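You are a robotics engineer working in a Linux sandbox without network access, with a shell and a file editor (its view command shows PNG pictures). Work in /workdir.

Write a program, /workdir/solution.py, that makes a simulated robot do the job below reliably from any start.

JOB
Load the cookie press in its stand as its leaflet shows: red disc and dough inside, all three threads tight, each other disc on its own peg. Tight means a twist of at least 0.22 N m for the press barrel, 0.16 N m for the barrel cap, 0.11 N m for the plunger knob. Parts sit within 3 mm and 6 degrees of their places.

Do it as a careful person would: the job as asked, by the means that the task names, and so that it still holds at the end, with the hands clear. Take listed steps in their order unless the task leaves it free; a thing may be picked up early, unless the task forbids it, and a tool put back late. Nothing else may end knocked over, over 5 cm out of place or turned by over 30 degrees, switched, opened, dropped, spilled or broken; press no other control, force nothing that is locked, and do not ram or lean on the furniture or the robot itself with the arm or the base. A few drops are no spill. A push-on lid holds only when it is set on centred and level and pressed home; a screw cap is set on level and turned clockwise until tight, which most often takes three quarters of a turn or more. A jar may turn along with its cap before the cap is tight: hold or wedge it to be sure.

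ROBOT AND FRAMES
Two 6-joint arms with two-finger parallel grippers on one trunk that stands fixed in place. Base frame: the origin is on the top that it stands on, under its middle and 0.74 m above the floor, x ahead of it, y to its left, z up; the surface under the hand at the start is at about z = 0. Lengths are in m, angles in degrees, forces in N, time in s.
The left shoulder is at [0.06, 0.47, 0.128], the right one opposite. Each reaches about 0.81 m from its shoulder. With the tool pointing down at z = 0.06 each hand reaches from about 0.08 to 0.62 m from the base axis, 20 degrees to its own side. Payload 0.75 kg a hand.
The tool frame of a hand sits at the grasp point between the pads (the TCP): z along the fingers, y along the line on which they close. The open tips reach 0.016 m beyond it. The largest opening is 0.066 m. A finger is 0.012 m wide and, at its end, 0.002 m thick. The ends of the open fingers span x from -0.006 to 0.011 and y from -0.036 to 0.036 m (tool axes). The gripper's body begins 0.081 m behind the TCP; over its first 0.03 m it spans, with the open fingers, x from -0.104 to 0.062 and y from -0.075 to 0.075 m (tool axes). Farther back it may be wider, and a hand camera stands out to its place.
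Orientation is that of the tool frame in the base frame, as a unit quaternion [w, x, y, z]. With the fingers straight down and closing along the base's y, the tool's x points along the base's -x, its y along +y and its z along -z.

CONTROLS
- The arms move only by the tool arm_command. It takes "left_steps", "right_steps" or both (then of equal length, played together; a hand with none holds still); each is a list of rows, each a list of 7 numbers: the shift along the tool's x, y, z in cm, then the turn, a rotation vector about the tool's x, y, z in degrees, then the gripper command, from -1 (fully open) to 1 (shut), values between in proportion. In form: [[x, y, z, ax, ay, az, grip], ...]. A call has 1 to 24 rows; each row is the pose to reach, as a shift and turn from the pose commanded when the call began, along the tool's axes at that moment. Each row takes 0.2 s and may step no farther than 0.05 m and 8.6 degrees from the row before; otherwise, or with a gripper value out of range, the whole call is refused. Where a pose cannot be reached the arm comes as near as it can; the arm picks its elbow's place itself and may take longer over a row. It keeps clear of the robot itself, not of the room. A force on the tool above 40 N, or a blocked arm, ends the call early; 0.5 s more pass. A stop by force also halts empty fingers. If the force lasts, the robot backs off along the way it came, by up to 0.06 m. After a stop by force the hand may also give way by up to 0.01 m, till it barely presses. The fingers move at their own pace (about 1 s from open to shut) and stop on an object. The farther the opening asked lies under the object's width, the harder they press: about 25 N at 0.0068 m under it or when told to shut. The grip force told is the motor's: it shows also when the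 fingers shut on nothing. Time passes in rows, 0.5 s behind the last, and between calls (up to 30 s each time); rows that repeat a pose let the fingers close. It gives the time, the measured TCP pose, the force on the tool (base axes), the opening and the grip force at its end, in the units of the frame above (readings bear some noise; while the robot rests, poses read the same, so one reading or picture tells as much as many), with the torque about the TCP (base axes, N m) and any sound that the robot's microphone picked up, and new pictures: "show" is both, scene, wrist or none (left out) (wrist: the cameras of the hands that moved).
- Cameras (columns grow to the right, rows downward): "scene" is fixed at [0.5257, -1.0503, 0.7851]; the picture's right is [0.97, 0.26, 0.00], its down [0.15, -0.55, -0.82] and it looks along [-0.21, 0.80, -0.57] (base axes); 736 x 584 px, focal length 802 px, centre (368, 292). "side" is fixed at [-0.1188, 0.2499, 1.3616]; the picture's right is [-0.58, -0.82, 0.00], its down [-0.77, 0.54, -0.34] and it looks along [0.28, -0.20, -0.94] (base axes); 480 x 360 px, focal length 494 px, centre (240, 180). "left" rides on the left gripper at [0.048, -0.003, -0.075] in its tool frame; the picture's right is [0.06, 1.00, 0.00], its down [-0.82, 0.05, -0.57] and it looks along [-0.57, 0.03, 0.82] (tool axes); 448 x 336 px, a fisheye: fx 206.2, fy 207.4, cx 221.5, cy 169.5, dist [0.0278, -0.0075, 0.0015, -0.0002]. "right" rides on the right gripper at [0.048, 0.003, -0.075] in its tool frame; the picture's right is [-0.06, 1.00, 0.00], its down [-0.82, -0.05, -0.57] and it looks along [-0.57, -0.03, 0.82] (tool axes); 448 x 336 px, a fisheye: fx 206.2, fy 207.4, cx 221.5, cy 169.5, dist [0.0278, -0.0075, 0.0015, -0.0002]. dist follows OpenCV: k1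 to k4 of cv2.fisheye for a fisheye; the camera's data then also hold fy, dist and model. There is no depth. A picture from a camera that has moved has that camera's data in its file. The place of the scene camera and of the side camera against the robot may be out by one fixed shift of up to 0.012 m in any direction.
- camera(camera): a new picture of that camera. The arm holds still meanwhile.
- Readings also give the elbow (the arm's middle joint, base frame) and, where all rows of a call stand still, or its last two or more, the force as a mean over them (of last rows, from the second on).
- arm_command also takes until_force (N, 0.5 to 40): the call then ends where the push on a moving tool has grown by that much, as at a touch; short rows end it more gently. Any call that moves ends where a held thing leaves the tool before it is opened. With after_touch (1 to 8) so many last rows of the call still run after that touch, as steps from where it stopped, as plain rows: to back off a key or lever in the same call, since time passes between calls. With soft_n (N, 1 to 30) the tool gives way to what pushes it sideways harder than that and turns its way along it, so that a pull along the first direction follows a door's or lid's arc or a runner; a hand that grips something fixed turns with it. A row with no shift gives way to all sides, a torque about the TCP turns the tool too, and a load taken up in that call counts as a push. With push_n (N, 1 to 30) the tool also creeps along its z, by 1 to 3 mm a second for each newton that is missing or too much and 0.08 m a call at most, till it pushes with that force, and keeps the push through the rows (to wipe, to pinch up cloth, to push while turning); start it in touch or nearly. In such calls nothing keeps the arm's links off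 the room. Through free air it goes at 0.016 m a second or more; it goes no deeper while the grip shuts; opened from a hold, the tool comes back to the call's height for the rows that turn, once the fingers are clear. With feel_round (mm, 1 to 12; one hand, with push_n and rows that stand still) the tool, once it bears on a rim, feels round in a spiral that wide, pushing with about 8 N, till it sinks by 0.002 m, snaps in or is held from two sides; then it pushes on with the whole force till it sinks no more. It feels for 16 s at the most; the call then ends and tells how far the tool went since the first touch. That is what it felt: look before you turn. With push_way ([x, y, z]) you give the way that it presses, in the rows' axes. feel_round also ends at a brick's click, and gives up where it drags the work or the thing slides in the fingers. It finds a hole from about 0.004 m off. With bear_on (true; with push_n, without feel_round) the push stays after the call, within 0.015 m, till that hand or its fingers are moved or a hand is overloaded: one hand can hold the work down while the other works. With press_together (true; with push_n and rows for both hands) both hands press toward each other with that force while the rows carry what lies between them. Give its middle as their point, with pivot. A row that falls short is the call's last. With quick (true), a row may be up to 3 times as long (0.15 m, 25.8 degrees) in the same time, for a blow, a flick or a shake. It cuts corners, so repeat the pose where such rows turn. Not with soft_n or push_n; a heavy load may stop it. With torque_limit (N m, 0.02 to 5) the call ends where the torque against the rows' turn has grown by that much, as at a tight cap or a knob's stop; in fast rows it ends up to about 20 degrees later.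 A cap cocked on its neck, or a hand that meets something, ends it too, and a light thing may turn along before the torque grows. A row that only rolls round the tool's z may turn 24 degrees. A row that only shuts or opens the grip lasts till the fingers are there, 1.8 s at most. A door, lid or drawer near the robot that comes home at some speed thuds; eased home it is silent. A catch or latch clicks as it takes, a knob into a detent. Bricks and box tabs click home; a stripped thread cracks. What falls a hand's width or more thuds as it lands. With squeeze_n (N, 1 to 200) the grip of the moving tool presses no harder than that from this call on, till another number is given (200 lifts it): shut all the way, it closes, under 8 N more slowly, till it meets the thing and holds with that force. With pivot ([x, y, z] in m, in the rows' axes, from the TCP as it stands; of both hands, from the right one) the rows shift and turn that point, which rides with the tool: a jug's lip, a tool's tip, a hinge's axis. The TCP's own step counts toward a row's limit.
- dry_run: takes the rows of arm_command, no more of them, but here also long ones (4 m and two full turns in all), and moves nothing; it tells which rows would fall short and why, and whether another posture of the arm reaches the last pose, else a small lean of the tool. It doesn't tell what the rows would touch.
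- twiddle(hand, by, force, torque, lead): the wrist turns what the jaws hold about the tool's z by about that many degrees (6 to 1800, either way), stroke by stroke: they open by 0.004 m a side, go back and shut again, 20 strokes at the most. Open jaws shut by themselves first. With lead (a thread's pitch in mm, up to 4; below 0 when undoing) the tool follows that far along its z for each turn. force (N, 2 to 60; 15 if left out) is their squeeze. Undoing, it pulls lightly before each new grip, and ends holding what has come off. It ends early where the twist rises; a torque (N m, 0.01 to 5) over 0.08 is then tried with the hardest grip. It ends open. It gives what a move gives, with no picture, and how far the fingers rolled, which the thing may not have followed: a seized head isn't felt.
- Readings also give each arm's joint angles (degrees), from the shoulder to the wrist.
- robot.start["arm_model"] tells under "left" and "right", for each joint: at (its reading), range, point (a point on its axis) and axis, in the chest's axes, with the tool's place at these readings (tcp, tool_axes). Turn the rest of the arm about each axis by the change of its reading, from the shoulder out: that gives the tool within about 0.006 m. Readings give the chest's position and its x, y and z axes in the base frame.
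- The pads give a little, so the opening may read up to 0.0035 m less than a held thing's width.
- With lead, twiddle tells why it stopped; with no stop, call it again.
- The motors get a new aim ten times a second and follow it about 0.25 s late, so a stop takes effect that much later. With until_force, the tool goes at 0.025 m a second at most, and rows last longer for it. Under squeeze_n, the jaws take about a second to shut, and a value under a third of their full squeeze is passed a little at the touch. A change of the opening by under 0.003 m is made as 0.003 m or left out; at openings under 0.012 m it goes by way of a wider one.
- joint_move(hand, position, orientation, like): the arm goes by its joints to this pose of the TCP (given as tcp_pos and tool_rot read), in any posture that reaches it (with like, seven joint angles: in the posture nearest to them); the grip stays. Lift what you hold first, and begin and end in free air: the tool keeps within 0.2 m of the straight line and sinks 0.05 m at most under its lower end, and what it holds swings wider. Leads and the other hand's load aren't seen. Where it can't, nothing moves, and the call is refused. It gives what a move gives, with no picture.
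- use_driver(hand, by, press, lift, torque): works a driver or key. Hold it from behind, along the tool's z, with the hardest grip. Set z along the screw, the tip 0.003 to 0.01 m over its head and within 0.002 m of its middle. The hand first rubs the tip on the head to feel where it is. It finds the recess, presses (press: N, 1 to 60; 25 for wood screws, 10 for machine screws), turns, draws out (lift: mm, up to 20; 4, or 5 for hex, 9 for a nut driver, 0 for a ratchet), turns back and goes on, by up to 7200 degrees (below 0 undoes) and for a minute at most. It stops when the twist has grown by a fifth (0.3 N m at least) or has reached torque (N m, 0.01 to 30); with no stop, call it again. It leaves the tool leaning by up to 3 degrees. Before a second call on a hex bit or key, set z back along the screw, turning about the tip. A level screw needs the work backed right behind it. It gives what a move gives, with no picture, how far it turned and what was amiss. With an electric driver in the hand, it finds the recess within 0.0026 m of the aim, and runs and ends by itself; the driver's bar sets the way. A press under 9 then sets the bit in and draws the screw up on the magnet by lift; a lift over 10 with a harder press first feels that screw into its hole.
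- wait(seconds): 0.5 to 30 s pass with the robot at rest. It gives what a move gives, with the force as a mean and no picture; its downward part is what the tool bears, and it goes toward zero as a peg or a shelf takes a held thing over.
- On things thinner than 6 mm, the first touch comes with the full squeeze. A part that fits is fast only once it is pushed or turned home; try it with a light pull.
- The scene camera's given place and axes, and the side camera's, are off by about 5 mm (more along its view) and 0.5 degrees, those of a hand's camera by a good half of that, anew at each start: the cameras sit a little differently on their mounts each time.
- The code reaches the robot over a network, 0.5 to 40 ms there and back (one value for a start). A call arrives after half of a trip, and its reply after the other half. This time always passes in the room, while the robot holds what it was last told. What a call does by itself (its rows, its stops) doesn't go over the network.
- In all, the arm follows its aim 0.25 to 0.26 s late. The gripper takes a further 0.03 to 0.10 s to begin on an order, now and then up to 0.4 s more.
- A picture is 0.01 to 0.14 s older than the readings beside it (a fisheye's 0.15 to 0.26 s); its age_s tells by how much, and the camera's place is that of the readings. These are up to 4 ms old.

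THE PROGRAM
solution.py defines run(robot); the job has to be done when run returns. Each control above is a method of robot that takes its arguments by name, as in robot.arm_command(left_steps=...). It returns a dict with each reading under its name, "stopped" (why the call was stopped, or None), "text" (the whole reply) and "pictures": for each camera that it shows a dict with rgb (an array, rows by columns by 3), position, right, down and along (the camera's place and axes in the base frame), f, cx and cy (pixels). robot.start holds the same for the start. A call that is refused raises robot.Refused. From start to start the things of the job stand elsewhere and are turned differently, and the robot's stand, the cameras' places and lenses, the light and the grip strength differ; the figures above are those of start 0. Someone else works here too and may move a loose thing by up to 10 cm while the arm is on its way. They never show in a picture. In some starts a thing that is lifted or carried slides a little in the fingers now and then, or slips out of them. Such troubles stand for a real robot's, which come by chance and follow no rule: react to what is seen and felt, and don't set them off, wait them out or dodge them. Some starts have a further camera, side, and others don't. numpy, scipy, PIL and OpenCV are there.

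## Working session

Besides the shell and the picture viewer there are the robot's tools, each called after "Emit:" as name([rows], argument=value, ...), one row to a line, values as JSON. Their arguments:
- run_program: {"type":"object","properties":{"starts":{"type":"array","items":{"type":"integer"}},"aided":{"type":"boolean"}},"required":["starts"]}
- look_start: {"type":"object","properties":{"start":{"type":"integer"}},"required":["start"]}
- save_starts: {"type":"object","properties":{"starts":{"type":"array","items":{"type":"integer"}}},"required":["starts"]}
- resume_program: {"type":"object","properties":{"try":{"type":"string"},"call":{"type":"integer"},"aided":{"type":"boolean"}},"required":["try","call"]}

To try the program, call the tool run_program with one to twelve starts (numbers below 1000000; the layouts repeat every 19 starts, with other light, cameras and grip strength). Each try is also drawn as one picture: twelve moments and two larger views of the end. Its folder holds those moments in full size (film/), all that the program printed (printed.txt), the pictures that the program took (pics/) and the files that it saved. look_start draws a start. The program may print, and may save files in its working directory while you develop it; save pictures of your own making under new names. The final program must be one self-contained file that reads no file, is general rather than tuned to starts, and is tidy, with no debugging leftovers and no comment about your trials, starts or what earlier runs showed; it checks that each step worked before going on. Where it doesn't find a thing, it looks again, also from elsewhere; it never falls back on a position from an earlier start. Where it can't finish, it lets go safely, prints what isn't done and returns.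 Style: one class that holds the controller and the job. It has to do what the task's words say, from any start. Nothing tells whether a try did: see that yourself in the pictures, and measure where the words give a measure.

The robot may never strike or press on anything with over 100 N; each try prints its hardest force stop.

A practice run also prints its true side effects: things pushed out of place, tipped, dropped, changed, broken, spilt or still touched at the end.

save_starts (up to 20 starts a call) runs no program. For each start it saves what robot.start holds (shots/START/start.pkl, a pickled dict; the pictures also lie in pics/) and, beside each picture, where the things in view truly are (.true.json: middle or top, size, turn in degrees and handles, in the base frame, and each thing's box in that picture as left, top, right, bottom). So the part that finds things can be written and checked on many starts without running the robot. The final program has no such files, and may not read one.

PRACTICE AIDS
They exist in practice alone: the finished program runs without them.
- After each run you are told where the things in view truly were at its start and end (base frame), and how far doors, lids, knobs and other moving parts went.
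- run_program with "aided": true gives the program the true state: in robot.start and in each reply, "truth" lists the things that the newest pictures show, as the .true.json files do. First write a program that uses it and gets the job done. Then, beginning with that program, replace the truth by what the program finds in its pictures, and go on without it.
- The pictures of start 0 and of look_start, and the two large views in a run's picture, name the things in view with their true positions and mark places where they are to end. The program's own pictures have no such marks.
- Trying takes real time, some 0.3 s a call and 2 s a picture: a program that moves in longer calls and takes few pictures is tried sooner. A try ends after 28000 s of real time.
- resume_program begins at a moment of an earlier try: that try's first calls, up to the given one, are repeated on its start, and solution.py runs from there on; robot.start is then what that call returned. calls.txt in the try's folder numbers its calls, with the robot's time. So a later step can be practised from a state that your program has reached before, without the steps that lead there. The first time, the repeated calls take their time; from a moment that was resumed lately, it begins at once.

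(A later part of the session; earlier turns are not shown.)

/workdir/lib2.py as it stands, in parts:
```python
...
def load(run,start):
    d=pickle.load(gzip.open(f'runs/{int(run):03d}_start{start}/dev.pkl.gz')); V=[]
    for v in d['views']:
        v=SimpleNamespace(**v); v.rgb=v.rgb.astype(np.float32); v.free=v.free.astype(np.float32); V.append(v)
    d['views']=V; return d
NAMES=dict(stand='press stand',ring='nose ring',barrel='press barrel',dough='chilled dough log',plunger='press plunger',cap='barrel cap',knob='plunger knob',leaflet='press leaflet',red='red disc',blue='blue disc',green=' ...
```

View /workdir/v/a.png

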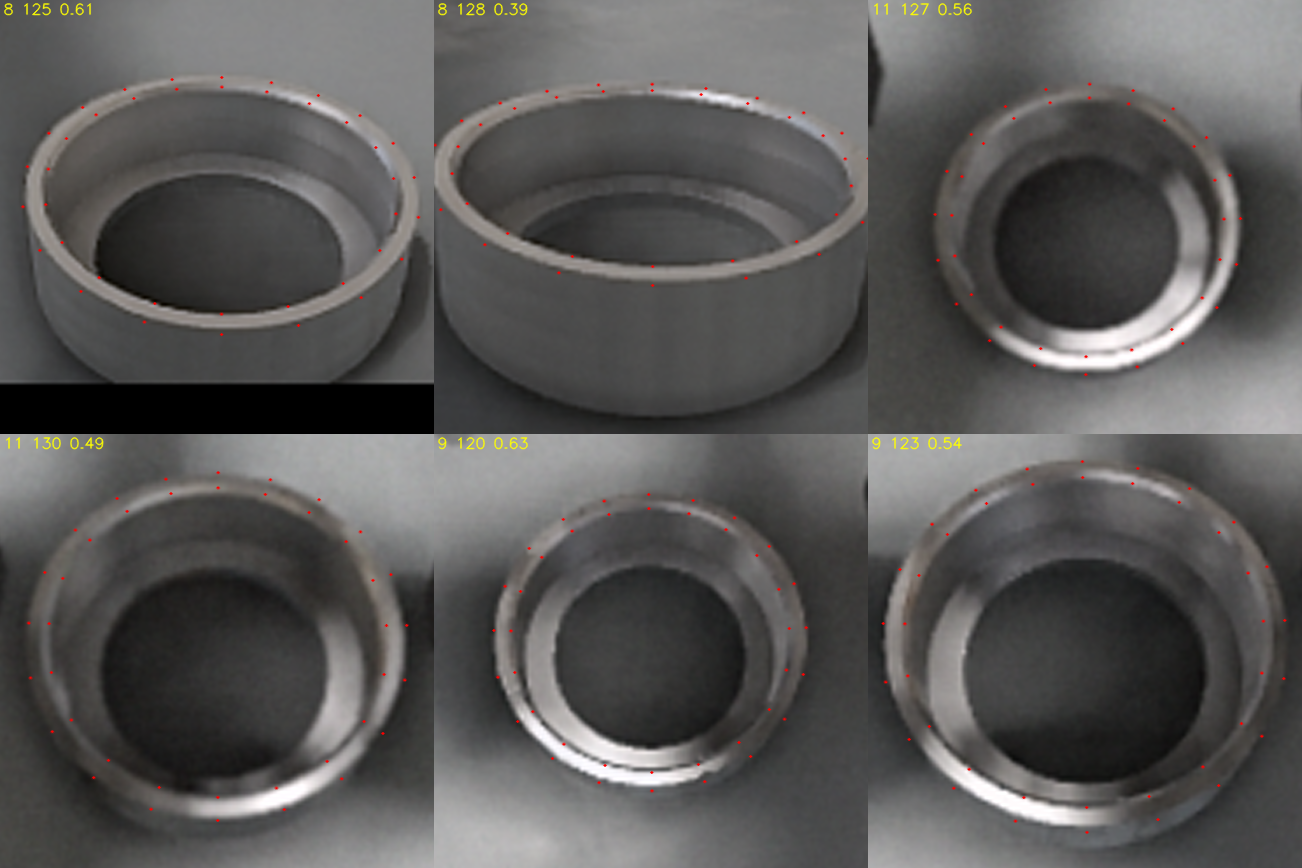

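```bash
cd /workdir && cat t27.py; echo; grep -v "^   \[.*stand \|joint_move t=" runs/054_start7/log.txt | sed -n 1,100p | cut -c1-175
```

```text
from lib2 import *
import core
def joint(views,make,p0,sp,frames,doubts,pivots,iters=(6,4,3,2.5,2.5,2.5)):
    """fit shape parameters p and per-view poses"""
    p=np.array(p0,float); frames=list(frames); X=[np.zeros(6) for _ in views]
    loc=[inverse(a)@b for a,b in zip(pivots,frames)]
    for reach in iters:
        data=[]
        for v,x,pv,l in zip(views,X,pivots,loc):
            F=pv@nudge(x)@l; eye=apply(inverse(F),v.pose[:3,3])
            pts,pix,acr,vis,st=find_edges(v,make(p),F,reach)
            # sensitivities to p via nearest points
            S=[]
            base=project(v,apply(F,pts))
            for k in range(len(p)):
                q=p.copy(); q[k]+=0.05
                P2=np.vstack([c.points for c in make(q)(eye) if len(c.points)])
                b2=project(v,apply(F,P2)); d=length(base[:,None]-b2[None]); j=d.argmin(1)
                s=((b2[j]-base)*acr).sum(1)/0.05; s[d.min(1)>0.6]=0; S.append(s)
            miss=((base-pix)*acr).sum(1)
            J=np.stack([(((project(v,apply(pv@nudge(x+1e-5*e)@l,pts))-pix)*acr).sum(1)-miss)/1e-5 for e in np.eye(6)],1)
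            data.append((miss,np.array(S).T,J,vis*st))
        n=len(p)+6*len(views); step=np.zeros(n)
        for scale in reach*np.array([.8,.5,.3,.2,.2]):
            A=np.zeros((n,n)); b=np.zeros(n)
            for i,(miss,S,J,w) in enumerate(data):
                M=np.zeros((len(miss),n)); M[:,:len(p)]=S; M[:,len(p)+6*i:len(p)+6*i+6]=J
                ww=w/(1+((miss+M@step)/scale)**2)/0.4**2
                A+=M.T@(M*ww[:,None]); b+=M.T@(ww*miss)
            pr=np.r_[1/np.array(sp)**2,np.concatenate([1/np.array(d)**2 for d in doubts])]
            step=-np.linalg.solve(A+np.diag(pr),b+pr*np.r_[p-p0,np.concatenate(X)])
        p=p+step[:len(p)]; X=[x+step[len(p)+6*i:len(p)+6*i+6] for i,x in enumerate(X)]
    print('p',p.round(2),'+-',np.sqrt(np.diag(np.linalg.inv(A+np.diag(pr))))[:len(p)].round(2))
    for v,x,(miss,S,J,w) in zip(views,X,data): print(' ',v.n,(x[:3]*1e3).round(1),(x[3:]/DEG).round(1),'rms',np.sqrt((w*miss**2).sum()/w.sum()).round(2),'n',w.sum().round())
    return p,[pv@nudge(x)@l for pv,x,l in zip(pivots,X,loc)]
def setup(V,name,table,held):
    views=[V[n] for n in table+held]; frames=[];doubts=[];piv=[]
    for n in table:
        F=V[n].seen; frames.append(F); doubts.append((.003,.003,.0004,1e-4,1e-4,1e-4)); piv.append(pose(middle(name,F)))
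    for n in held:
        v=V[n]; frames.append(v.tool@v.grasp); doubts.append((.001,.0007,.001,.01,.05,.01)); piv.append(v.tool@pose(PAD))
    return views,frames,doubts,piv
def draw(views,frames,make,p,name,half=50):
    return [crop(v,middle(name,F),half,225/half,draw=[(apply(F,c.points),(0,255,0)) for c in make(p)(apply(inverse(F),v.pose[:3,3])) if len(c.points)],label=v.n,gain=1.6) for v,F in zip(views,frames)]
if __name__=='__main__':
    V={v.n:v for v in load(50,0)['views']}
    make=lambda p:(lambda eye:outline(eye,[(p[0],0),(p[0]+.01,p[1]),(p[2],p[3]),(p[4],p[5]),(p[4]+.01,p[6]),(p[7],p[8])],'dark'))
    views,frames,doubts,piv=setup(V,'knob',[623,626,652,655],[632,665,676])
    p,F=joint(views,make,[10,9,16,12,19.6,18,25,15,31],[2,2,2,2,1,2,2,2,.5],frames,doubts,piv)
    sheet(draw(views,F,make,p,'knob')[1:],3)

== checkpoint cal call 77 t=79.6
 survey missing [] ring:5 red:6 barrel:2 dough:14 plunger:11 cap:9 knob:10 blue:5 green:8 yellow:8
== checkpoint survey call 117 t=113.0
 plan ring 0.03 left lean 0
   [127] sight ring 0.88/120 0.86/120 err [-5.   6.1 -0.1] tilt 0.0
   [130] sight ring 0.66/120 0.65/120 err [-5.   5.5 -0.2] tilt 0.0
   [137] held ring 0.54/97 0.54/97 change [0. 0. 0.] 0.0 err [-4.1  5.9  0.6] foot 53.6 tilt 0.2 0 F [0.7, -0.1, -1.9]
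   [148] held ring 0.59/97 0.58/97 change [-0.5 -0.4  1.6] 1.9 err [-2.   7.1 -2.5] foot 36.5 tilt 2.0 0 F [4.6, -4.8, -0.1]
   [148] moved? False 0.95/84 [-0.3 -0.1 -0.5]
   [156] held ring 0.61/96 0.62/97 change [ 0.2 -0.1 -0.2] 1.1 err [-2.4  7.1 -3.3] foot 21.7 tilt 1.1 2 F [-2.5, 3.2, 0.0]
   [161] sight ring 0.96/120 0.96/120 err [-2.9  8.5 -2. ] tilt 0.7
   [161] seated? ring True [-0.3  0.4 -1.7]
  TRUTH ring [-0.1 -0.2] z22 t0 y-158
== checkpoint ring call 162 t=186.5
 plan red 0.88 right lean 15
   [172] sight red 1.00/65 1.00/65 err [ 2.4  5.7 -0.1] tilt 0.0
   [175] sight red 0.98/65 0.98/65 err [ 1.8  5.3 -0.3] tilt 0.0
   [181] held red 0.98/49 0.98/50 change [-0.1 -0.3  0.5] 0.3 err [ 1.9  5.4 -0.5] foot 61.5 tilt 0.2 0 F [-0.6, 0.2, -2.7]
   [186] sight ring 0.86/120 0.86/120 err [-2.3  7.6 -1. ] tilt 1.0
   [192] held red 0.98/50 0.98/50 change [ 0.5 -0.3  0.7] 0.7 err [-1.7  7.9 -1.3] foot 60.7 tilt 1.3 1 F [3.7, 5.4, 0.0]
   [192] moved? False 0.95/56 [-0.4 -0.5 -0.5]
   [200] held red 0.98/49 0.98/49 change [-0.   0.1  0.1] 0.1 err [-2.1  7.7 -1.6] foot 42.4 tilt 0.6 0 F [3.6, 4.7, 1.5]
   [205] seated? red True [1.16, 0.05, 0.0]
  TRUTH ring [-0.1 -0.2] z22 t0 y-158 | red [-0.1 -0.2] z25 t0 y-79
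== checkpoint red call 206 t=235.0
 plan barrel 0.41 left lean 75
   [217] sight barrel 1.00/84 1.00/84 err [-0.7  3.5  0.6] tilt 90.0
   [220] sight barrel 1.00/80 1.00/80 err [-1.2  3.7  0.8] tilt 90.0
   [229] held barrel 1.00/73 1.00/73 change [ 0.7 -0.9 -0.6] 0.3 err [-0.6  3.9  1.4] foot 101.3 tilt 89.9 90 F [-1.1, -0.9, -1.4]
   [234] sight ring 1.00/120 1.00/120 err [-1.9  9.4 -2.2] tilt 0.4
   [240] held barrel 1.00/73 1.00/73 change [-1.3  0.7 -0.2] 0.2 err [-2.2  8.  -2.5] foot 55.5 tilt 0.6 1 F [-0.1, -1.5, 0.5]
   [240] moved? False 0.00/0 [0.  0.  0.2]
   [248] held barrel 1.00/73 1.00/73 change [0.2 0.1 0.1] 2.3 err [-2.6  8.5 -2.6] foot 33.4 tilt 1.1 0 F [-4.0, 3.5, 10.6]
   [252] sight ring 0.56/120 0.55/120 err [-3.3  6.2  0.1] tilt 0.6
   [252] caught? True 1.00/76 0.62/72 [np.float64(35.8), np.float64(37.9)] barrel [-0.7  2. ] z35 t0 y135
   [259] sight barrel 1.00/70 1.00/70 err [-2.3  7.7 -2.9] tilt 0.4
   [259] seated? barrel True [ 0.3  0.8 -2.2]
  TRUTH ring [-0.9  1. ] z22 t0 y-154 | red [-1.9  1.1] z25 t0 y-73 | barrel [-0.9  1. ] z36 t0 y135
== checkpoint barrel call 260 t=303.5
 plan screw barrel 6.05 left lean 22 stroke 90 holder [  36.   57.   55.   70.   70. -105.] lean 65
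   [268] sight barrel 1.00/76 1.00/76 err [-3.2  6.1 -0.1] tilt 0.7
   [277] sight barrel 1.00/23 1.00/23 err [-3.2  8.   0.5] tilt 0.2
   [287] stroke 90 False push False Fz 0.4 Mz 0.07 gf 32.1 31.9  TRUTH barrel [-0.9  1. ] z35 t0 y45 | ring [-0.9  1. ] z22 t0 y-154
   [292] sight barrel 1.00/23 1.00/23 err [-3.   8.6  1.6] tilt 0.1
   [301] stroke 89 False push False Fz 0.0 Mz 0.07 gf 32.0 31.8  TRUTH barrel [-0.9  1. ] z34 t0 y-45 | ring [-0.9  1. ] z22 t0 y-155
   [306] sight barrel 1.00/22 1.00/22 err [-3.1  8.2  1.7] tilt 0.1
   [314] stroke 89 False push False Fz 0.4 Mz 0.04 gf 31.6 32.0  TRUTH barrel [-0.9  1. ] z33 t0 y-135 | ring [-0.9  1. ] z22 t0 y-155
   [319] sight barrel 1.00/22 1.00/22 err [-3.1  8.3  1.9] tilt 0.1
   [327] stroke 90 False push False Fz -1.8 Mz 0.06 gf 31.9 31.4  TRUTH barrel [-0.9  1. ] z33 t0 y134 | ring [-0.9  1. ] z22 t0 y-155
   [332] sight barrel 1.00/23 1.00/23 err [-3.2  8.5  1.1] tilt 0.1
   [340] stroke 90 False push False Fz -0.5 Mz 0.08 gf 32.2 31.3  TRUTH barrel [-0.9  1. ] z32 t0 y44 | ring [-0.9  1. ] z22 t0 y-155
   [345] sight barrel 1.00/23 1.00/23 err [-2.8  8.8  1.2] tilt 0.1
   [353] stroke 88 False push False Fz 0.1 Mz 0.3 gf 32.3 32.0  TRUTH barrel [-0.9  1. ] z31 t0 y-46 | ring [-0.9  1. ] z22 t0 y-156
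   [358] sight barrel 1.00/23 1.00/23 err [-2.9  8.6  1.4] tilt 0.1
   [364 arm_command t=449.2] stopped in row 3 (left hand): the torque grew by the amount asked; the commanded pose is now the measured one
   [366] stroke 6 True push False Fz -2.8 Mz -0.24 gf 30.7 32.1  TRUTH barrel [0.1 0.8] z31 t0 y-53 | ring [0.1 0.8] z22 t0 y-158
   [371] sight barrel 1.00/22 1.00/22 err [-2.6  8.7  0.6] tilt 0.1
   [378 arm_command t=464.6] stopped in row 3 (left hand): the torque grew by the amount asked; the commanded pose is now the measured one
   [380] stroke 2 True push False Fz -3.0 Mz -0.06 gf 31.4 30.1  TRUTH barrel [-0.1 -0.2] z31 t0 y-54 | ring [-0.1 -0.2] z22 t0 y-167
  TRUTH ring [-0.1 -0.2] z22 t0 y-167 | red [-0.1 -0.2] z25 t0 y-89 | barrel [-0.1 -0.2] z31 t0 y-54
== checkpoint barrel_tight call 387 t=475.0
 plan dough 0.59 left lean 15
   [396] sight dough 0.20/75 0.99/76 err [-5.8  4.5 -3.9] tilt 0.0
   [399] sight dough 0.89/76 0.91/76 err [-5.8  4.5 -3.8] tilt 0.0
   [402] sight dough 0.53/77 0.54/77 err None tilt None
 plan dough 0.74 left lean 15
   [414] sight dough 0.95/76 0.95/76 err [-6.9  6.  -0.1] tilt 0.0
   [417] sight dough 0.92/77 0.92/77 err [-7.   5.7 -0.2] tilt 0.0
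   [424] held dough 0.94/63 0.94/63 change [ 0.2 -0.2 -0.4] 0.6 err [-6.1  6.1  0.4] foot 60.4 tilt 0.5 0 F [-0.7, 0.5, -3.5]
   [428] sight barrel 0.81/47 0.81/47 err [-0.9  9.5 -0.5] tilt 0.4
   [434] held dough 0.56/62 0.51/61 change [-2.  -0.  -0.2] 9.2 err [-1.9  9.  -0.3] foot 141.1 tilt 9.7 1 F [3.3, -5.1, 0.0]
   [434] moved? False 0.97/66 [ 0.1 -1.2  0.1]
   [439] held dough 0.33/61 0.47/60 change [0. 0. 0.] 0.0 err [-6.9 13.4 -2.1] foot 117.9 tilt 0.1 25 F [-0.6, -0.3, 0.7]
   [448] seated? dough True [0.1, 0.06, 0.31]
  TRUTH ring [-0.1 -0.2] z22 t0 y-167 | red [-0.1 -0.2] z25 t0 y-89 | barrel [-0.1 -0.2] z31 t0 y-56 | dough [-2.   0.2] z31 t0 y-73
== checkpoint dough call 449 t=549.3
 plan plunger 0.69 left lean 15
   [456] sight plunger 0.83/94 0.83/94 err [-7.4  8.9 -0. ] tilt 0.0
   [459] sight plunger 0.79/96 0.79/96 err [-7.1  8.5 -0.1] tilt 0.0
   [467] held plunger 0.74/88 0.74/88 change [ 0.5 -0.4  1.6] 0.1 err [-5.4  9.3 -1.1] foot 67.9 tilt 0.3 0 F [0.9, -0.1, -3.0]
   [470] sight barrel 0.83/46 0.83/46 err [-0.6  9.3 -0.6] tilt 0.4
   [476] held plunger 0.69/88 0.69/88 change [-0.6  0.2  0.4] 0.1 err [-0.3  8.  -0.7] foot 140.3 tilt 0.2 0 F [4.9, -5.3, 1.1]
   [476] moved? False 0.98/67 [ 0.7 -0.9  0.4]
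   [481] held plunger 0.67/87 0.72/87 change [-2.   0.1 -0.8] 2.2 err [0.4 7.2 0.9] foot 116.0 tilt 2.6 0 F [-3.5, 3.3, -3.0]
   [492] sight plunger 0.63/97 0.64/97 err [ 6.1  1.1 -0.9] tilt 11.0
   [492] seated? plunger False [-0.3 -1.   0.7]
Trying again: the plunger part does not sit in its place.
 plan plunger 1.08 left lean 30
   [499] sight plunger 0.59/96 0.62/96 err [ 5.3  2.5 -0.9] tilt 11.0
   [502] sight plunger 0.54/96 0.54/96 err None tilt None
 survey missing ['plunger'] ring:5 red:7 barrel:8 dough:8 plunger:6 cap:9 knob:10 blue:5 green:7 yellow:8
 survey missing ['plunger'] ring:5 red:7 barrel:8 dough:8 plunger:6 cap:10 knob:7 blue:4 green:7 yellow:8
 survey missing ['plunger'] ring:5 red:7 barrel:8 dough:8 plunger:6 cap:9 knob:7 blue:5 green:6 yellow:8
Trying again: the plunger part is not to be seen.
 plan plunger 1.02 left lean 30
   [632] sight plunger 0.63/96 0.62/96 err [ 5.   2.9 -0.9] tilt 11.0
   [635] sight plunger 0.54/96 0.55/96 err [ 3.6  3.8 -0.9] tilt 11.0
 survey missing ['plunger'] ring:5 red:7 barrel:8 dough:8 plunger:6 cap:9 knob:10 blue:5 green:7 yellow:8
 survey missing ['plunger'] ring:5 red:7 barrel:8 dough:8 plunger:6 cap:10 knob:7 blue:4 green:6 yellow:8
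 survey missing ['plunger'] ring:5 red:7 barrel:8 dough:8 plunger:6 cap:8 knob:7 blue:5 green:6 yellow:8
```

```bash
cd /workdir && grep -v "^   \[.*stand True\|joint_move t=\|TRUTH ring.*|.*|.*|\|sight barrel 1\|moved? False" runs/054_start9/log.txt | sed -n '34,190p' | cut -c1-150 | sed 's/ the torque grew by the amount asked.*//; s/  TRUTH//'
```

```text
   [294] held ring 0.55/94 0.53/94 change [0. 0. 0.] 0.0 err [ 4.  -1.6 -1.7] foot 39.3 tilt 0.4 1 F [0.2, 0.3, 0.0]
   [302] held ring 0.57/94 0.60/94 change [-0.7 -0.2  0. ] 1.3 err [ 4.7 -0.5 -1.4] foot 22.6 tilt 1.4 1 F [-1.4, -2.8, 0.6]
   [307] sight ring 0.81/120 0.81/120 err [ 4.3 -1.4 -1.5] tilt 1.8
   [307] seated? ring True [-0.6 -1.1 -1.6]
 ring [-0.3  0.1] z22 t0 y159
== checkpoint ring call 308 t=346.4
 plan red 0.03 right lean 0
   [317] sight red 1.00/61 1.00/61 err [ 1.1 -1.  -0.1] tilt 0.0
   [320] sight red 1.00/61 1.00/61 err [ 0.9 -0.8 -0.2] tilt 0.0
   [323] sight red 0.98/65 0.98/65 err [ 0.9 -0.8 -0.3] tilt 0.0
   [331] held red 1.00/51 1.00/51 change [-0.3  0.1  0. ] 1.9 err [ 1.1 -0.8  0.1] foot 60.1 tilt 1.6 0 F [-0.1, 0.4, -1.1]
   [336] sight ring 0.88/120 0.88/120 err [ 5.5 -2.7  0.4] tilt 0.0
   [342] held red 0.98/52 0.98/52 change [ 0.2  0.3 -0.2] 0.2 err [ 4.6 -1.  -0.5] foot 54.5 tilt 0.6 2 F [0.4, 0.5, 1.4]
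   [350] held red 1.00/51 1.00/51 change [-0.3  0.1 -0.2] 1.8 err [ 5.1 -0.3 -0.4] foot 42.6 tilt 1.6 2 F [-1.9, -3.1, 14.4]
   [356] seated? red True [1.25, 0.09, -0.01]
 ring [0.6 1.1] z22 t0 y160 | red [1.6 1.2] z25 t0 y-41
== checkpoint red call 357 t=401.3
 plan barrel 0.27 left lean 75
   [371] sight barrel 0.96/84 0.98/84 err [ 4.2 -0.2  0.1] tilt 90.0
   [378] held barrel 1.00/74 1.00/74 change [0.  0.8 1.2] 0.3 err [ 4.1  0.1 -1.7] foot 97.4 tilt 90.0 90 F [0.4, -1.5, -1.8]
   [383] sight ring 0.91/120 0.92/120 err [ 2.4  0.1 -1.3] tilt 0.9
REFUSED joint_move it found no way there; nothing moved {'position': [0.305, -0.01, 0.227], 'like': [63.523, 4.851, 0.0, 115.355, 5.116, -17.419, -1.8
   [390] held barrel 0.99/75 0.99/75 change [-0.5  0.1  2.5] 0.4 err [ 4.6  0.  -0.6] foot 54.4 tilt 0.6 179 F [0.2, -0.7, 0.2]
   [400] held barrel 1.00/74 1.00/74 change [-0.1  0.1  0.2] 1.6 err [ 4.9  0.1 -0.4] foot 30.6 tilt 0.3 180 F [-1.6, 3.9, 4.7]
   [404] sight ring 0.68/120 0.68/120 err [ 3.8 -2.6 -0.5] tilt 0.7
   [404] caught? False 0.27/76 1.00/75 [np.float64(37.7), np.float64(30.8)] barrel [1.7 0.2] z31 t180 y124
Trying again: the barrel's thread did not catch, so its other end goes down.
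REFUSED joint_move it found no way there; nothing moved {'position': [0.299, 0.138, 0.185], 'like': [56.406, 0.335, 0.0, 99.392, -4.762, 65.167, -164.
REFUSED joint_move it found no way there; nothing moved {'position': [0.313, 0.032, 0.167], 'like': [60.064, 4.884, 0.0, 108.36, -0.447, 19.996, -83.2
REFUSED joint_move it found no way there; nothing moved {'position': [0.313, 0.032, 0.167], 'like': [60.064, 4.884, 0.0, 108.36, -0.447, 19.996, -83.2
 plan barrel 0.18 left lean 75
   [437] held barrel 1.00/73 1.00/74 change [-0.2  0.9  0.2] 0.2 err [ 3.7 -0.2 -0.6] foot 99.2 tilt 89.8 90 F [-0.3, -1.0, -2.1]
   [442] sight ring 0.91/120 0.91/120 err [ 2.7 -0.2 -1. ] tilt 0.9
REFUSED joint_move it found no way there; nothing moved {'position': [0.303, -0.011, 0.227], 'like': [63.926, 4.941, 0.0, 115.08, 6.625, -17.143, -2.9
   [449] held barrel 0.99/75 0.99/75 change [-0.5  0.1  2.7] 2.8 err [ 4.8  0.5 -0.5] foot 53.6 tilt 2.8 3 F [0.3, -0.1, -0.2]
   [457] held barrel 1.00/75 1.00/75 change [ 0.4  0.1 -0.3] 1.9 err [ 5.3  0.6 -0.2] foot 34.8 tilt 0.3 0 F [-0.7, 4.8, 13.0]
   [461] sight ring 0.72/120 0.39/120 err [ 4.  -2.3 -0.2] tilt 1.0
   [461] caught? True 1.00/76 0.21/73 [np.float64(36.5), np.float64(32.4)] barrel [0.7 0.1] z35 t0 y131
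   [468] seated? barrel True [ 0.9  1.  -2.6]
 ring [0.7 0.1] z22 t0 y158 | red [-0.4  1. ] z25 t0 y-48 | barrel [0.7 0.1] z36 t0 y131
== checkpoint barrel call 469 t=554.3
 plan screw barrel 5.44 right lean 22 stroke 90 holder [-62.  26. 117.   0. -28.   0.] lean 65
   [488] sight barrel 0.95/21 1.00/21 err [ 6.3 -0.   0.1] tilt 0.1
   [496] stroke 90 False push False Fz 2.1 Mz 0.04 gf 29.8 29.3 barrel [0.6 1.1] z35 t0 y42 | ring [0.6 1.1] z22 t0 y158
   [512] stroke 90 False push False Fz 1.8 Mz 0.04 gf 30.1 29.9 barrel [-0.4  1. ] z34 t0 y-48 | ring [-0.4  1. ] z22 t0 y158
   [527] stroke 90 False push False Fz 1.1 Mz 0.03 gf 30.1 30.5 barrel [0.6 1.1] z33 t0 y-138 | ring [0.6 1.1] z22 t0 y158
   [540] stroke 90 False push False Fz -0.4 Mz 0.03 gf 30.3 29.8 barrel [0.6 1.1] z33 t0 y132 | ring [0.6 1.1] z22 t0 y158
   [553] stroke 90 False push False Fz 0.7 Mz 0.01 gf 29.7 30.2 barrel [0.7 0.1] z32 t0 y42 | ring [0.7 0.1] z22 t0 y158
   [567] stroke 90 False push False Fz 1.9 Mz 0.08 gf 30.4 29.9 barrel [-0.4  1. ] z31 t0 y-48 | ring [-0.4  1. ] z22 t0 y158
   [578 arm_command t=711.4] stopped in row 3 (right hand):
   [580] stroke 12 True push False Fz 0.4 Mz -0.37 gf 30.7 27.9 barrel [-0.3  0.1] z31 t0 y-57 | ring [-0.3  0.1] z22 t0 y154
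   [591 arm_command t=726.4] stopped in row 3 (right hand):
   [593] stroke 7 True push False Fz -0.1 Mz -0.7 gf 28.8 29.1 barrel [0.7 0.1] z31 t0 y-57 | ring [0.7 0.1] z22 t0 y155
 ring [0.7 0.1] z22 t0 y155 | red [-0.4  1. ] z25 t0 y-51 | barrel [0.7 0.1] z31 t0 y-57
== checkpoint barrel_tight call 600 t=737.1
 plan dough 0.48 left lean 15
   [612] sight dough 1.00/76 1.00/76 err [ 3.2 -0.3 -0.1] tilt 0.0
   [615] sight dough 1.00/76 1.00/76 err [ 3.3 -0.  -0.1] tilt 0.0
   [621] held dough 0.92/59 0.92/59 change [-0.4  0.5 -0.6] 0.6 err [ 4.2 -0.2  0. ] foot 61.0 tilt 0.2 0 F [0.4, -0.3, -1.5]
   [626] sight barrel 0.86/50 0.86/50 err [ 2.4 -0.9  0. ] tilt 0.1
   [632] held dough 0.33/61 0.54/64 change [0. 0. 0.] 0.0 err [ 3.7 -1.3  3.4] foot 143.4 tilt 0.3 0 F [1.9, -5.9, 0.8]
   [640] held dough 0.32/58 0.41/63 change [0. 0. 0.] 0.0 err [ 3.5 -0.7  3.6] foot 119.6 tilt 0.0 1 F [2.6, -5.5, 0.5]
   [648] seated? dough True [0.11, 0.06, 0.45]
== checkpoint dough call 649 t=802.4
 survey missing ['plunger'] ring:4 red:5 barrel:4 dough:5 cap:4 knob:6 blue:5 green:5 yellow:5
 survey missing [] ring:4 red:5 barrel:4 dough:5 cap:7 knob:6 blue:6 green:2 yellow:1 plunger:8
 plan plunger 0.86 left lean 30
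   [735] sight plunger 0.74/76 0.74/76 err [ 4.7 -0.8  0. ] tilt 0.0
   [739] sight plunger 0.85/78 0.85/78 err [ 4.9 -0.9  0. ] tilt 0.0
   [742] sight plunger 0.84/96 0.84/96 err [ 5.1 -0.7  0.1] tilt 0.0
   [749] held plunger 0.55/88 0.54/88 change [0. 0. 0.] 0.0 err [ 4.2 -1.9  0.2] foot 72.2 tilt 0.0 0 F [0.8, -0.5, -3.1]
   [754] sight barrel 0.81/49 0.81/49 err [ 2.9 -0.9 -0.5] tilt 0.1
   [760] held plunger 0.60/88 0.57/88 change [2.1 0.5 0.4] 1.7 err [ 3.5 -1.5 -1.4] foot 141.6 tilt 1.8 0 F [3.0, -4.3, -0.1]
   [765] held plunger 0.66/88 0.67/88 change [ 4.5  0.1 -5.8] 3.0 err [1.6 3.8 2.3] foot 121.4 tilt 3.0 2 F [0.3, -0.7, 0.8]
   [772] sight plunger 0.85/96 0.72/96 err [ 3.9 -1.  -1. ] tilt 2.1
   [772] seated? plunger True [ 2.  -1.  -1.8]
== checkpoint plunger call 773 t=943.3
 plan cap 0.47 left lean 15
   [781] sight cap 1.00/88 1.00/88 err [ 4.6  0.2 -0.6] tilt 0.0
   [784] sight cap 0.95/92 0.95/92 err [ 4.6  0.5 -0.6] tilt 0.0
   [792] held cap 0.96/74 0.96/75 change [-0.2  0.4 -0.5] 0.4 err [3.5 0.4 0.5] foot 55.0 tilt 0.4 0 F [0.5, -0.7, -1.7]
   [797] stand False 0.95/22 err [ 4.3 -1.5  0.8] 0.1
Trying again: the stand is not to be seen.
 plan cap 0.5 left lean 15
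   [855] sight cap 1.00/88 1.00/88 err [ 3.8  0.3 -0.6] tilt 0.0
   [858] sight cap 1.00/92 0.99/92 err [ 4.2  0.6 -0.8] tilt 0.0
   [864] held cap 1.00/72 0.99/73 change [0.1 1.3 0.2] 0.5 err [ 3.9  0.5 -0.6] foot 56.9 tilt 0.8 0 F [0.7, -0.7, -2.9]
   [869] stand False 0.92/27 err [ 4.3 -1.5  0.8] 0.1
Trying again: the stand is not to be seen.
 plan cap 0.5 left lean 15
   [923] sight cap 1.00/88 1.00/88 err [ 4.5 -0.3 -0.6] tilt 0.0
   [926] sight cap 1.00/92 1.00/92 err [ 4.4  0.3 -0.8] tilt 0.0
   [936] held cap 0.96/72 0.96/72 change [-0.   0.8  0.5] 0.4 err [ 3.7 -0.  -0.4] foot 56.1 tilt 0.3 0 F [0.5, 0.2, -0.9]
   [941] stand False 0.98/24 err [ 4.3 -1.5  0.8] 0.1
Trying again: the stand is not to be seen.
 plan cap 0.5 left lean 15
   [1001] sight cap 1.00/91 1.00/91 err [ 4.  -0.  -0.6] tilt 0.0
   [1004] sight cap 1.00/88 1.00/88 err [ 4.1 -0.2 -0.7] tilt 0.0
   [1008] sight cap 1.00/92 1.00/92 err [ 4.4  0.3 -0.8] tilt 0.0
   [1015] held cap 1.00/75 1.00/75 change [0.2 0.8 0.3] 0.5 err [ 4.1  0.6 -0.3] foot 55.2 tilt 0.7 0 F [-0.3, 0.5, -1.7]
   [1020] stand False 0.98/22 err [ 4.3 -1.5  0.8] 0.1
Trying again: the stand is not to be seen.
 plan cap 0.5 left lean 15
   [1081] sight cap 1.00/92 1.00/92 err [ 3.9  0.1 -0.6] tilt 0.0
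   [1084] sight cap 1.00/88 1.00/88 err [ 4.   0.1 -0.7] tilt 0.0
   [1087] sight cap 0.99/92 0.99/92 err [ 4.   0.4 -0.8] tilt 0.0
   [1094] held cap 0.99/73 0.99/73 change [-0.3  1.2 -0.1] 0.6 err [ 4.3  0.2 -0.1] foot 55.4 tilt 0.4 0 F [0.0, -0.2, -1.8]
   [1099] stand False 0.93/22 err [ 4.3 -1.5  0.8] 0.1
Trying again: the stand is not to be seen.
 plan cap 0.5 left lean 15
   [1157] sight cap 1.00/92 1.00/92 err [ 4.3  0.1 -0.6] tilt 0.0
   [1160] sight cap 0.97/92 0.97/92 err [ 4.7  0.2 -0.8] tilt 0.0
   [1171] held cap 1.00/74 1.00/74 change [-0.   1.2  0.3] 0.5 err [ 4.2  0.3 -0.6] foot 55.9 tilt 0.4 0 F [0.4, -0.4, -2.0]
   [1176] stand False 0.98/23 err [ 4.3 -1.5  0.8] 0.1
Trying again: the stand is not to be seen.
 plan cap 0.5 left lean 15
   [1234] sight cap 1.00/88 1.00/88 err [ 3.6  0.2 -0.6] tilt 0.0
   [1237] sight cap 0.97/92 0.98/92 err [ 3.7  0.4 -0.8] tilt 0.0
   [1245] held cap 0.97/74 0.97/74 change [0.  0.9 0.2] 0.4 err [ 3.9  0.4 -0.9] foot 56.6 tilt 0.5 0 F [0.0, -0.1, -1.8]
   [1250] sight barrel 0.82/49 0.82/49 err [ 2.3 -0.8  0.1] tilt 0.1
   [1256] held cap 0.99/75 0.99/75 change [-0.2  0.1  0.2] 0.1 err [ 3.6 -0.7 -1. ] foot 178.5 tilt 0.1 1 F [2.3, -4.8, 0.4]
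   [1264] held cap 0.96/75 0.96/74 change [-0.1 -0.  -0.2] 0.5 err [ 4.3 -0.3 -1.2] foot 152.3 tilt 0.2 0 F [1.8, -3.2, 4.9]
   [1267] held cap 0.93/74 0.95/74 change [-0.1  0.2  0. ] 0.1 err [ 4.2 -0.9 -1.9] foot 150.6 tilt 0.8 1 F [0.4, -1.8, 2.9]
   [1271] held cap 0.77/75 0.76/75 change [-0.1 -0.3  0.3] 0.6 err [ 4.7 -0.6 -1.3] foot 123.2 tilt 0.7 0 F [1.6, -4.2, 0.9]
   [1276] sight cap 0.88/91 0.88/92 err [ 4.2 -2.  -1.9] tilt 0.6
   [1276] seated? cap True [ 1.1 -1.3 -3.1]
== checkpoint cap call 1277 t=1506.6
 plan screw cap 1.25 right lean 0 stroke 320 holder [-62.  28. 122.   0. -54.   0.] lean 85
   [1284] sight cap 0.91/92 0.91/92 err [ 4.2 -1.  -0.8] tilt 0.2
   [1294] sight cap 0.83/88 0.82/88 err [ 4.8 -0.1 -0.7] tilt 0.1
   [1306] stroke 320 False push False Fz 4.6 Mz 0.0 gf 29.6 29.7 cap [-0.3  0.1] z121 t0 y-70 | barrel [-0.3  0.1] z31 t0 y-57
   [1311] sight cap 0.79/88 0.81/88 err [ 5.6  0.1 -0.8] tilt 0.3
   [1322 arm_command t=1585.7] stopped in row 11 (right hand):
   [1324] stroke 234 True push False Fz 0.2 Mz -0.33 gf 30.1 30.1 cap [-0.2 -0.9] z119 t0 y58 | barrel [-0.2 -0.9] z31 t0 y-55
   [1329] sight cap 0.86/88 0.86/88 err [ 4.9 -0.2 -1.1] tilt 0.3
   [1335 arm_command t=1603.9] stopped in row 3 (right hand):
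   [1337] stroke 4 True push False Fz 0.4 Mz -0.27 gf 29.4 29.8 cap [-0.2 -0.9] z119 t0 y61 | barrel [-0.2 -0.9] z31 t0 y-53
== checkpoint cap_tight call 1344 t=1614.4
 plan knob 0.51 left lean 20
   [1355] sight knob 0.54/50 0.84/51 err [ 4.2  0.4 -0.6] tilt 0.0
   [1360] sight knob 0.80/54 0.80/54 err [ 4.   0.3 -0.6] tilt 0.0
   [1364] sight knob 0.76/52 0.76/52 err [ 3.7  1.  -0.7] tilt 0.0
   [1371] held knob 0.95/41 0.95/41 change [-1.1  0.8 -0.1] 1.1 err [ 3.   1.3 -0.3] foot 55.2 tilt 1.5 0 F [-0.2, -0.5, -0.7]
   [1376] sight cap 0.87/91 0.87/91 err [ 4.  -0.6 -3. ] tilt 0.4
   [1376] rod 0.75/12 [-0.   0.3  0. ] err [ 4.9 -0.3 -0.6]
   [1382] held knob 0.68/41 0.95/43 change [1.3 0.1 5.1] 1.6 err [ 3.5  0.2 -0.4] foot 188.1 tilt 1.7 0 F [2.3, -3.5, 1.3]
   [1382] rod 1.00/12 [-0.7 -0.4 -0. ] err [ 4.2 -0.7 -0.6]
   [1390] held knob 0.83/42 0.83/42 change [-0.2  0.1  0.1] 0.5 err [ 3.4  0.3 -0.1] foot 176.4 tilt 0.4 1 F [1.8, -3.9, 0.5]
   [1394] rod 0.89/12 [ 0.5  0.3 -0. ] err [  3.7  -0.4 -14.6]
   [1397] rod 0.75/12 [-1.5 -1.1  0. ] err [  2.2   0.5 -17.6]
   [1404] sight knob 1.00/57 1.00/57 err [ 2.8 -1.3 -0.5] tilt 1.2
   [1404] seated? knob True [ 1.1 -0.3 -1.3]
== checkpoint knob call 1405 t=1691.5
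 plan screw knob 2.94 right lean 0 stroke 120 holder [-63.  18. 121.   0. -44.   0.] lean 85
   [1412] sight cap 0.90/92 0.90/92 err [ 4.3 -2.  -2.3] tilt 0.4
   [1421] sight cap 0.77/51 0.77/51 err [ 6.1 -0.4 -0.7] tilt 0.2
   [1430] stroke 120 False push False Fz -0.5 Mz -0.01 gf 30.0 29.6 knob [ 0.8 -0.9] z176 t0 y123 | plunger [ 0.8 -0.9] z91 t0 y-15
```

```bash
cd /workdir && sed -n '/plan screw knob/,$p' runs/054_start9/log.txt | grep -v "^   \[.*stand True\|joint_move t=\|TRUTH ring.*|.*|.*|\|sight cap\|moved? False" | cut -c1-150 | sed 's/ the torque grew by the amount asked.*//; s/  TRUTH//' | sed -n '14,80p'
```

```text
   [1589] stroke 120 False push False Fz 5.1 Mz 0.04 gf 30.3 30.1 knob [ 0.9 -0.7] z171 t0 y121 | plunger [ 0.9 -0.7] z91 t0 y-26
   [1605] stroke 120 False push False Fz 0.2 Mz 0.03 gf 29.5 30.0 knob [-0.3  1.2] z171 t0 y1 | plunger [-0.3  1.2] z91 t0 y-26
   [1619] stroke 120 False push False Fz 4.3 Mz 0.01 gf 30.2 30.0 knob [ 0.9 -0.7] z171 t0 y-119 | plunger [ 0.9 -0.7] z91 t0 y-27
   [1632] stroke 120 False push False Fz 4.0 Mz 0.03 gf 29.9 30.4 knob [ 0.9 -0.7] z170 t0 y120 | plunger [ 0.9 -0.7] z91 t0 y-29
   [1647] stroke 120 False push False Fz 0.0 Mz 0.05 gf 29.8 30.6 knob [ 0.9 -0.7] z170 t0 y-2 | plunger [ 0.9 -0.7] z91 t0 y-32
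   [1660] stroke 119 False push False Fz 0.8 Mz 0.13 gf 30.2 30.0 knob [ 1.9 -0.6] z169 t0 y-122 | plunger [ 1.9 -0.6] z91 t0 y-35
   [1671 arm_command t=2111.6] stopped in row 7 (right hand):
   [1673] stroke 36 True push True Fz -0.3 Mz -0.1 gf 29.8 29.7 knob [-2.1 -0.9] z169 t0 y-158 | plunger [-2.1 -0.9] z91 t0 y-64
   [1684 arm_command t=2128.3] stopped in row 4 (right hand):
   [1686] stroke 17 True push True Fz 1.3 Mz -0.2 gf 30.2 29.9 knob [-1.  -1.8] z169 t0 y-174 | plunger [-1.  -1.8] z91 t0 y-70
== checkpoint knob_tight call 1693 t=2140.5
 plan blue 0.62 right lean 0
   [1703] sight blue 1.00/61 1.00/61 err [ 1.2 -0.7 -0.1] tilt 0.0
   [1707] sight blue 1.00/61 1.00/61 err [ 1.3 -0.6 -0.1] tilt 0.0
   [1710] sight blue 0.98/65 0.98/65 err [ 1.  -0.6 -0.2] tilt 0.0
   [1719] held blue 1.00/51 1.00/51 change [-0.3 -0.2  0.4] 1.5 err [ 1.2 -0.6 -0.4] foot 60.6 tilt 1.3 0 F [-0.3, 0.6, -1.7]
   [1726] held blue 0.96/52 0.96/52 change [-0.1 -0.8 -0.8] 0.7 err [ 3.8 -0.7 -0.4] foot 67.6 tilt 0.7 1 F [0.4, 1.5, 0.4]
   [1730] held blue 1.00/48 1.00/48 change [-0.6 -0.1 -0. ] 0.5 err [ 3.3 -1.6 -0.5] foot 42.5 tilt 0.4 2 F [0.9, 0.1, 1.7]
   [1738] sight blue 0.94/70 0.96/69 err [ 4.4 -0.9 -0.9] tilt 3.9
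   [1738] seated? blue True [-0.6  1.  -0.7]
== checkpoint blue call 1739 t=2199.7
 plan green 0.92 right lean 0
   [1746] sight green 1.00/61 1.00/61 err [ 0.4 -2.  -0.1] tilt 0.0
   [1749] sight green 1.00/65 1.00/65 err [ 0.4 -2.2 -0.2] tilt 0.0
   [1756] held green 1.00/51 1.00/52 change [-0.3 -0.5 -0.1] 2.6 err [ 0.9 -2.1  0.4] foot 60.4 tilt 2.7 0 F [0.5, 0.1, -1.3]
   [1767] held green 1.00/51 1.00/51 change [-1.7  0.3 -0.3] 1.0 err [3.7 0.2 0.1] foot 68.1 tilt 1.0 2 F [-0.7, -0.2, 1.5]
   [1773] held green 1.00/49 0.98/50 change [-0.1 -0.4 -0.6] 2.2 err [4.3 1.1 0.7] foot 43.7 tilt 2.1 2 F [0.4, 0.4, 1.2]
   [1781] sight green 0.96/68 0.93/69 err [ 4.8  1.  -1.4] tilt 4.4
   [1781] seated? green True [ 0.4  0.5 -1.4]
== checkpoint green call 1782 t=2254.8
 plan yellow 0.04 right lean 0
   [1789] sight yellow 1.00/61 1.00/61 err [ 1.3 -2.5 -0.1] tilt 0.0
   [1792] sight yellow 1.00/65 1.00/65 err [ 1.1 -2.6 -0.3] tilt 0.0
   [1800] held yellow 1.00/51 1.00/51 change [-0.4 -0.6 -0.2] 1.9 err [ 1.6 -2.9 -0.7] foot 61.3 tilt 1.8 0 F [0.1, -0.2, -2.0]
   [1807] held yellow 1.00/51 1.00/51 change [-0.1  0.8  0.3] 1.6 err [ 3.  -1.1 -1. ] foot 66.0 tilt 1.5 2 F [-0.7, 0.2, 0.2]
   [1812] held yellow 1.00/51 1.00/51 change [-0.3 -0.2 -0.2] 0.7 err [ 3.4 -0.3 -0.5] foot 42.5 tilt 0.9 0 F [0.9, -0.5, 1.9]
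   [1818] sight yellow 1.00/68 1.00/68 err [ 4.3  0.9 -1.3] tilt 4.1
   [1818] seated? yellow True [ 0.2 -0.2 -1.1]
== checkpoint yellow call 1819 t=2297.2
The cookie press is loaded.
```

```bash
cd /workdir && cat > t35.py <<'E'
from lib2 import *
def dump(run,start,a,b,names):
    d=load(run,start); prev={}
    V={v.n:v for v in d['views']}
    for n,name,k,o in d['log']:
        if not a<=n<=b: continue
        if n in V:
            T=V[n].truth; print(n,'   view',[(x,T[NAMES[x]]['yaw'],'fresh' if prev.get(x) is not T[NAMES[x]] else 'stale') for x in names]); prev={x:T[NAMES[x]] for x in names}
        if name=='arm_command' and ('torque_limit' in k or 'squeeze_n' in k):
            hand='left' if 'left_steps' in k else 'right'
            print(n,hand,'TURN' if 'torque_limit' in k else 'grip %.0f'%k[hand+'_steps'][0][6],' '.join(f"| {h[0]} j6 {o[h+'_joint angles'][6]} Mz {o[h+'_wrist_torque'][2]} Fz {o[h+'_wrist_force'][2]} z {o[h+'_tcp_pos'][2]*1e3:.1f}" for h in('left','right')),'STOP' if o['stopped'] else '')
if __name__=='__main__': dump(int(sys.argv[1]),int(sys.argv[2]),int(sys.argv[3]),int(sys.argv[4]),sys.argv[5:])
E
python3 t35.py 54 9 1635 1700 knob plunger; python3 t35.py 54 7 343 400 barrel ring
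```

```text
1637    view [('knob', 120.0, 'fresh'), ('plunger', -29.0, 'fresh')]
1642 right grip 1 | l j6 2.9 Mz -0.02 Fz 0.0 z 148.2 | r j6 -155.1 Mz 0.03 Fz -0.2 z 203.5 
1644 left grip 1 | l j6 3.1 Mz 0.06 Fz -0.3 z 148.9 | r j6 -155.1 Mz -0.01 Fz 0.2 z 203.5 
1645 right TURN | l j6 3.0 Mz -0.03 Fz 0.5 z 147.6 | r j6 -35.4 Mz 0.05 Fz 0.0 z 201.9 
1646 left grip -0 | l j6 3.2 Mz -0.01 Fz -0.2 z 147.6 | r j6 -35.1 Mz 0.0 Fz 1.2 z 202.5 
1647 right grip -1 | l j6 3.2 Mz -0.03 Fz 0.2 z 147.6 | r j6 -35.0 Mz 0.0 Fz 1.4 z 201.3 
1652    view [('knob', -2.0, 'fresh'), ('plunger', -32.0, 'fresh')]
1655 right grip 1 | l j6 3.2 Mz 0.0 Fz 0.0 z 147.6 | r j6 -155.7 Mz 0.0 Fz 0.2 z 205.4 
1657 left grip 1 | l j6 3.1 Mz 0.0 Fz 0.1 z 147.0 | r j6 -155.8 Mz 0.01 Fz -0.7 z 205.5 
1658 right TURN | l j6 2.8 Mz -0.09 Fz 0.0 z 146.7 | r j6 -36.4 Mz 0.13 Fz 0.8 z 204.9 
1659 left grip -0 | l j6 2.9 Mz -0.04 Fz -0.1 z 146.8 | r j6 -35.6 Mz 0.01 Fz -0.4 z 204.4 
1660 right grip -1 | l j6 2.9 Mz -0.02 Fz -0.5 z 146.9 | r j6 -35.5 Mz -0.02 Fz -0.3 z 203.7 
1665    view [('knob', -122.0, 'fresh'), ('plunger', -35.0, 'fresh')]
1668 right grip 1 | l j6 2.9 Mz -0.03 Fz 0.6 z 147.1 | r j6 -155.6 Mz -0.02 Fz 0.9 z 203.0 
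1670 left grip 1 | l j6 3.0 Mz -0.01 Fz 1.0 z 147.3 | r j6 -155.6 Mz 0.0 Fz 0.4 z 203.1 
1671 right TURN | l j6 2.4 Mz 0.06 Fz 2.2 z 146.9 | r j6 -119.1 Mz -0.1 Fz -0.3 z 202.2 STOP
1672 left grip -0 | l j6 2.8 Mz 0.02 Fz -0.5 z 146.9 | r j6 -119.5 Mz -0.01 Fz 0.4 z 202.4 
1673 right grip -1 | l j6 2.8 Mz 0.0 Fz 0.3 z 146.9 | r j6 -119.5 Mz 0.01 Fz -1.8 z 202.5 
1678    view [('knob', -158.0, 'fresh'), ('plunger', -64.0, 'fresh')]
1681 right grip 1 | l j6 2.8 Mz -0.01 Fz 0.3 z 146.9 | r j6 -154.9 Mz -0.02 Fz -0.7 z 200.7 
1683 left grip 1 | l j6 2.9 Mz -0.02 Fz -0.7 z 146.8 | r j6 -155.1 Mz -0.01 Fz -0.2 z 200.5 
1684 right TURN | l j6 2.5 Mz 0.09 Fz 0.1 z 146.9 | r j6 -137.4 Mz -0.2 Fz 1.3 z 200.2 STOP
1685 left grip -0 | l j6 2.4 Mz -0.03 Fz 0.6 z 146.5 | r j6 -138.4 Mz 0.02 Fz 0.8 z 200.4 
1686 right grip -1 | l j6 2.4 Mz 0.04 Fz -0.3 z 146.6 | r j6 -138.4 Mz -0.03 Fz -1.8 z 200.5 
1689 left grip -0 | l j6 2.4 Mz -0.01 Fz -0.3 z 146.6 | r j6 -138.5 Mz 0.0 Fz -2.1 z 220.3 
1690 right grip -1 | l j6 2.4 Mz -0.01 Fz -0.7 z 146.6 | r j6 -138.5 Mz 0.01 Fz -1.3 z 220.4 
1694 left grip -1 | l j6 2.4 Mz -0.01 Fz -1.1 z 163.6 | r j6 -138.5 Mz 0.01 Fz -1.3 z 248.5 
1695 right grip -1 | l j6 2.4 Mz -0.01 Fz 0.0 z 163.7 | r j6 -138.5 Mz -0.02 Fz -0.7 z 248.5 
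1697 right grip -1 | l j6 3.4 Mz -0.01 Fz -1.1 z 267.9 | r j6 -138.5 Mz -0.03 Fz 0.0 z 248.3 
345    view [('barrel', 44.0, 'fresh'), ('ring', -155.0, 'fresh')]
348 left grip 1 | l j6 38.8 Mz -0.05 Fz 2.0 z 134.3 | r j6 -111.0 Mz -0.01 Fz 0.4 z 41.1 
350 right grip 1 | l j6 39.1 Mz -0.01 Fz 6.4 z 134.2 | r j6 -111.2 Mz 0.05 Fz 1.6 z 41.1 
351 left TURN | l j6 -67.7 Mz 0.3 Fz 0.1 z 137.2 | r j6 -111.1 Mz -0.24 Fz 0.8 z 41.1 
352 right grip -1 | l j6 -69.0 Mz 0.0 Fz 0.3 z 137.1 | r j6 -111.4 Mz -0.07 Fz 1.2 z 41.3 
353 left grip -1 | l j6 -69.4 Mz 0.02 Fz -0.3 z 136.7 | r j6 -111.4 Mz -0.07 Fz 1.4 z 41.3 
358    view [('barrel', -46.0, 'fresh'), ('ring', -156.0, 'fresh')]
361 left grip 1 | l j6 38.9 Mz -0.05 Fz 3.9 z 134.3 | r j6 -111.0 Mz -0.01 Fz 1.2 z 41.0 
363 right grip 1 | l j6 39.1 Mz -0.04 Fz 7.5 z 134.0 | r j6 -111.4 Mz -0.04 Fz 1.6 z 41.0 
364 left TURN | l j6 32.7 Mz -0.24 Fz -2.8 z 135.4 | r j6 -111.8 Mz 0.17 Fz 0.6 z 41.4 STOP
365 right grip -1 | l j6 34.2 Mz -0.01 Fz -1.9 z 135.9 | r j6 -111.0 Mz 0.02 Fz -1.1 z 41.2 
366 left grip -1 | l j6 34.0 Mz 0.02 Fz -0.6 z 136.2 | r j6 -111.0 Mz 0.05 Fz -0.1 z 41.2 
371    view [('barrel', -53.0, 'fresh'), ('ring', -158.0, 'fresh')]
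375 left grip 1 | l j6 38.6 Mz -0.04 Fz 2.2 z 132.5 | r j6 -111.0 Mz 0.03 Fz 0.1 z 41.2 
377 right grip 1 | l j6 38.6 Mz 0.0 Fz 4.1 z 132.5 | r j6 -110.9 Mz -0.09 Fz 0.0 z 41.3 
378 left TURN | l j6 36.2 Mz -0.06 Fz -3.0 z 133.3 | r j6 -110.5 Mz 0.08 Fz 0.5 z 41.6 STOP
379 right grip -1 | l j6 37.3 Mz 0.01 Fz -1.0 z 133.6 | r j6 -110.4 Mz -0.06 Fz 0.3 z 41.8 
380 left grip -1 | l j6 37.4 Mz -0.01 Fz -0.6 z 133.9 | r j6 -110.4 Mz -0.04 Fz 0.5 z 41.8 
383 right grip -1 | l j6 37.3 Mz 0.02 Fz -0.6 z 159.5 | r j6 -110.4 Mz -0.02 Fz 0.6 z 41.9 
384 left grip -1 | l j6 37.3 Mz 0.02 Fz -0.8 z 160.1 | r j6 -110.4 Mz -0.03 Fz 0.3 z 42.0 
388 left grip -1 | l j6 37.2 Mz -0.06 Fz -1.2 z 186.5 | r j6 -114.2 Mz 0.0 Fz -1.9 z 56.6 
389 right grip -1 | l j6 37.2 Mz 0.01 Fz -1.2 z 186.5 | r j6 -114.2 Mz -0.04 Fz -2.4 z 56.9 
392 left grip -1 | l j6 37.2 Mz -0.02 Fz 0.2 z 186.8 | r j6 -5.3 Mz 0.01 Fz 0.5 z 267.2 
396    view [('barrel', -54.0, 'fresh'), ('ring', -167.0, 'fresh')]
399    view [('barrel', -54.0, 'fresh'), ('ring', -167.0, 'fresh')]
```

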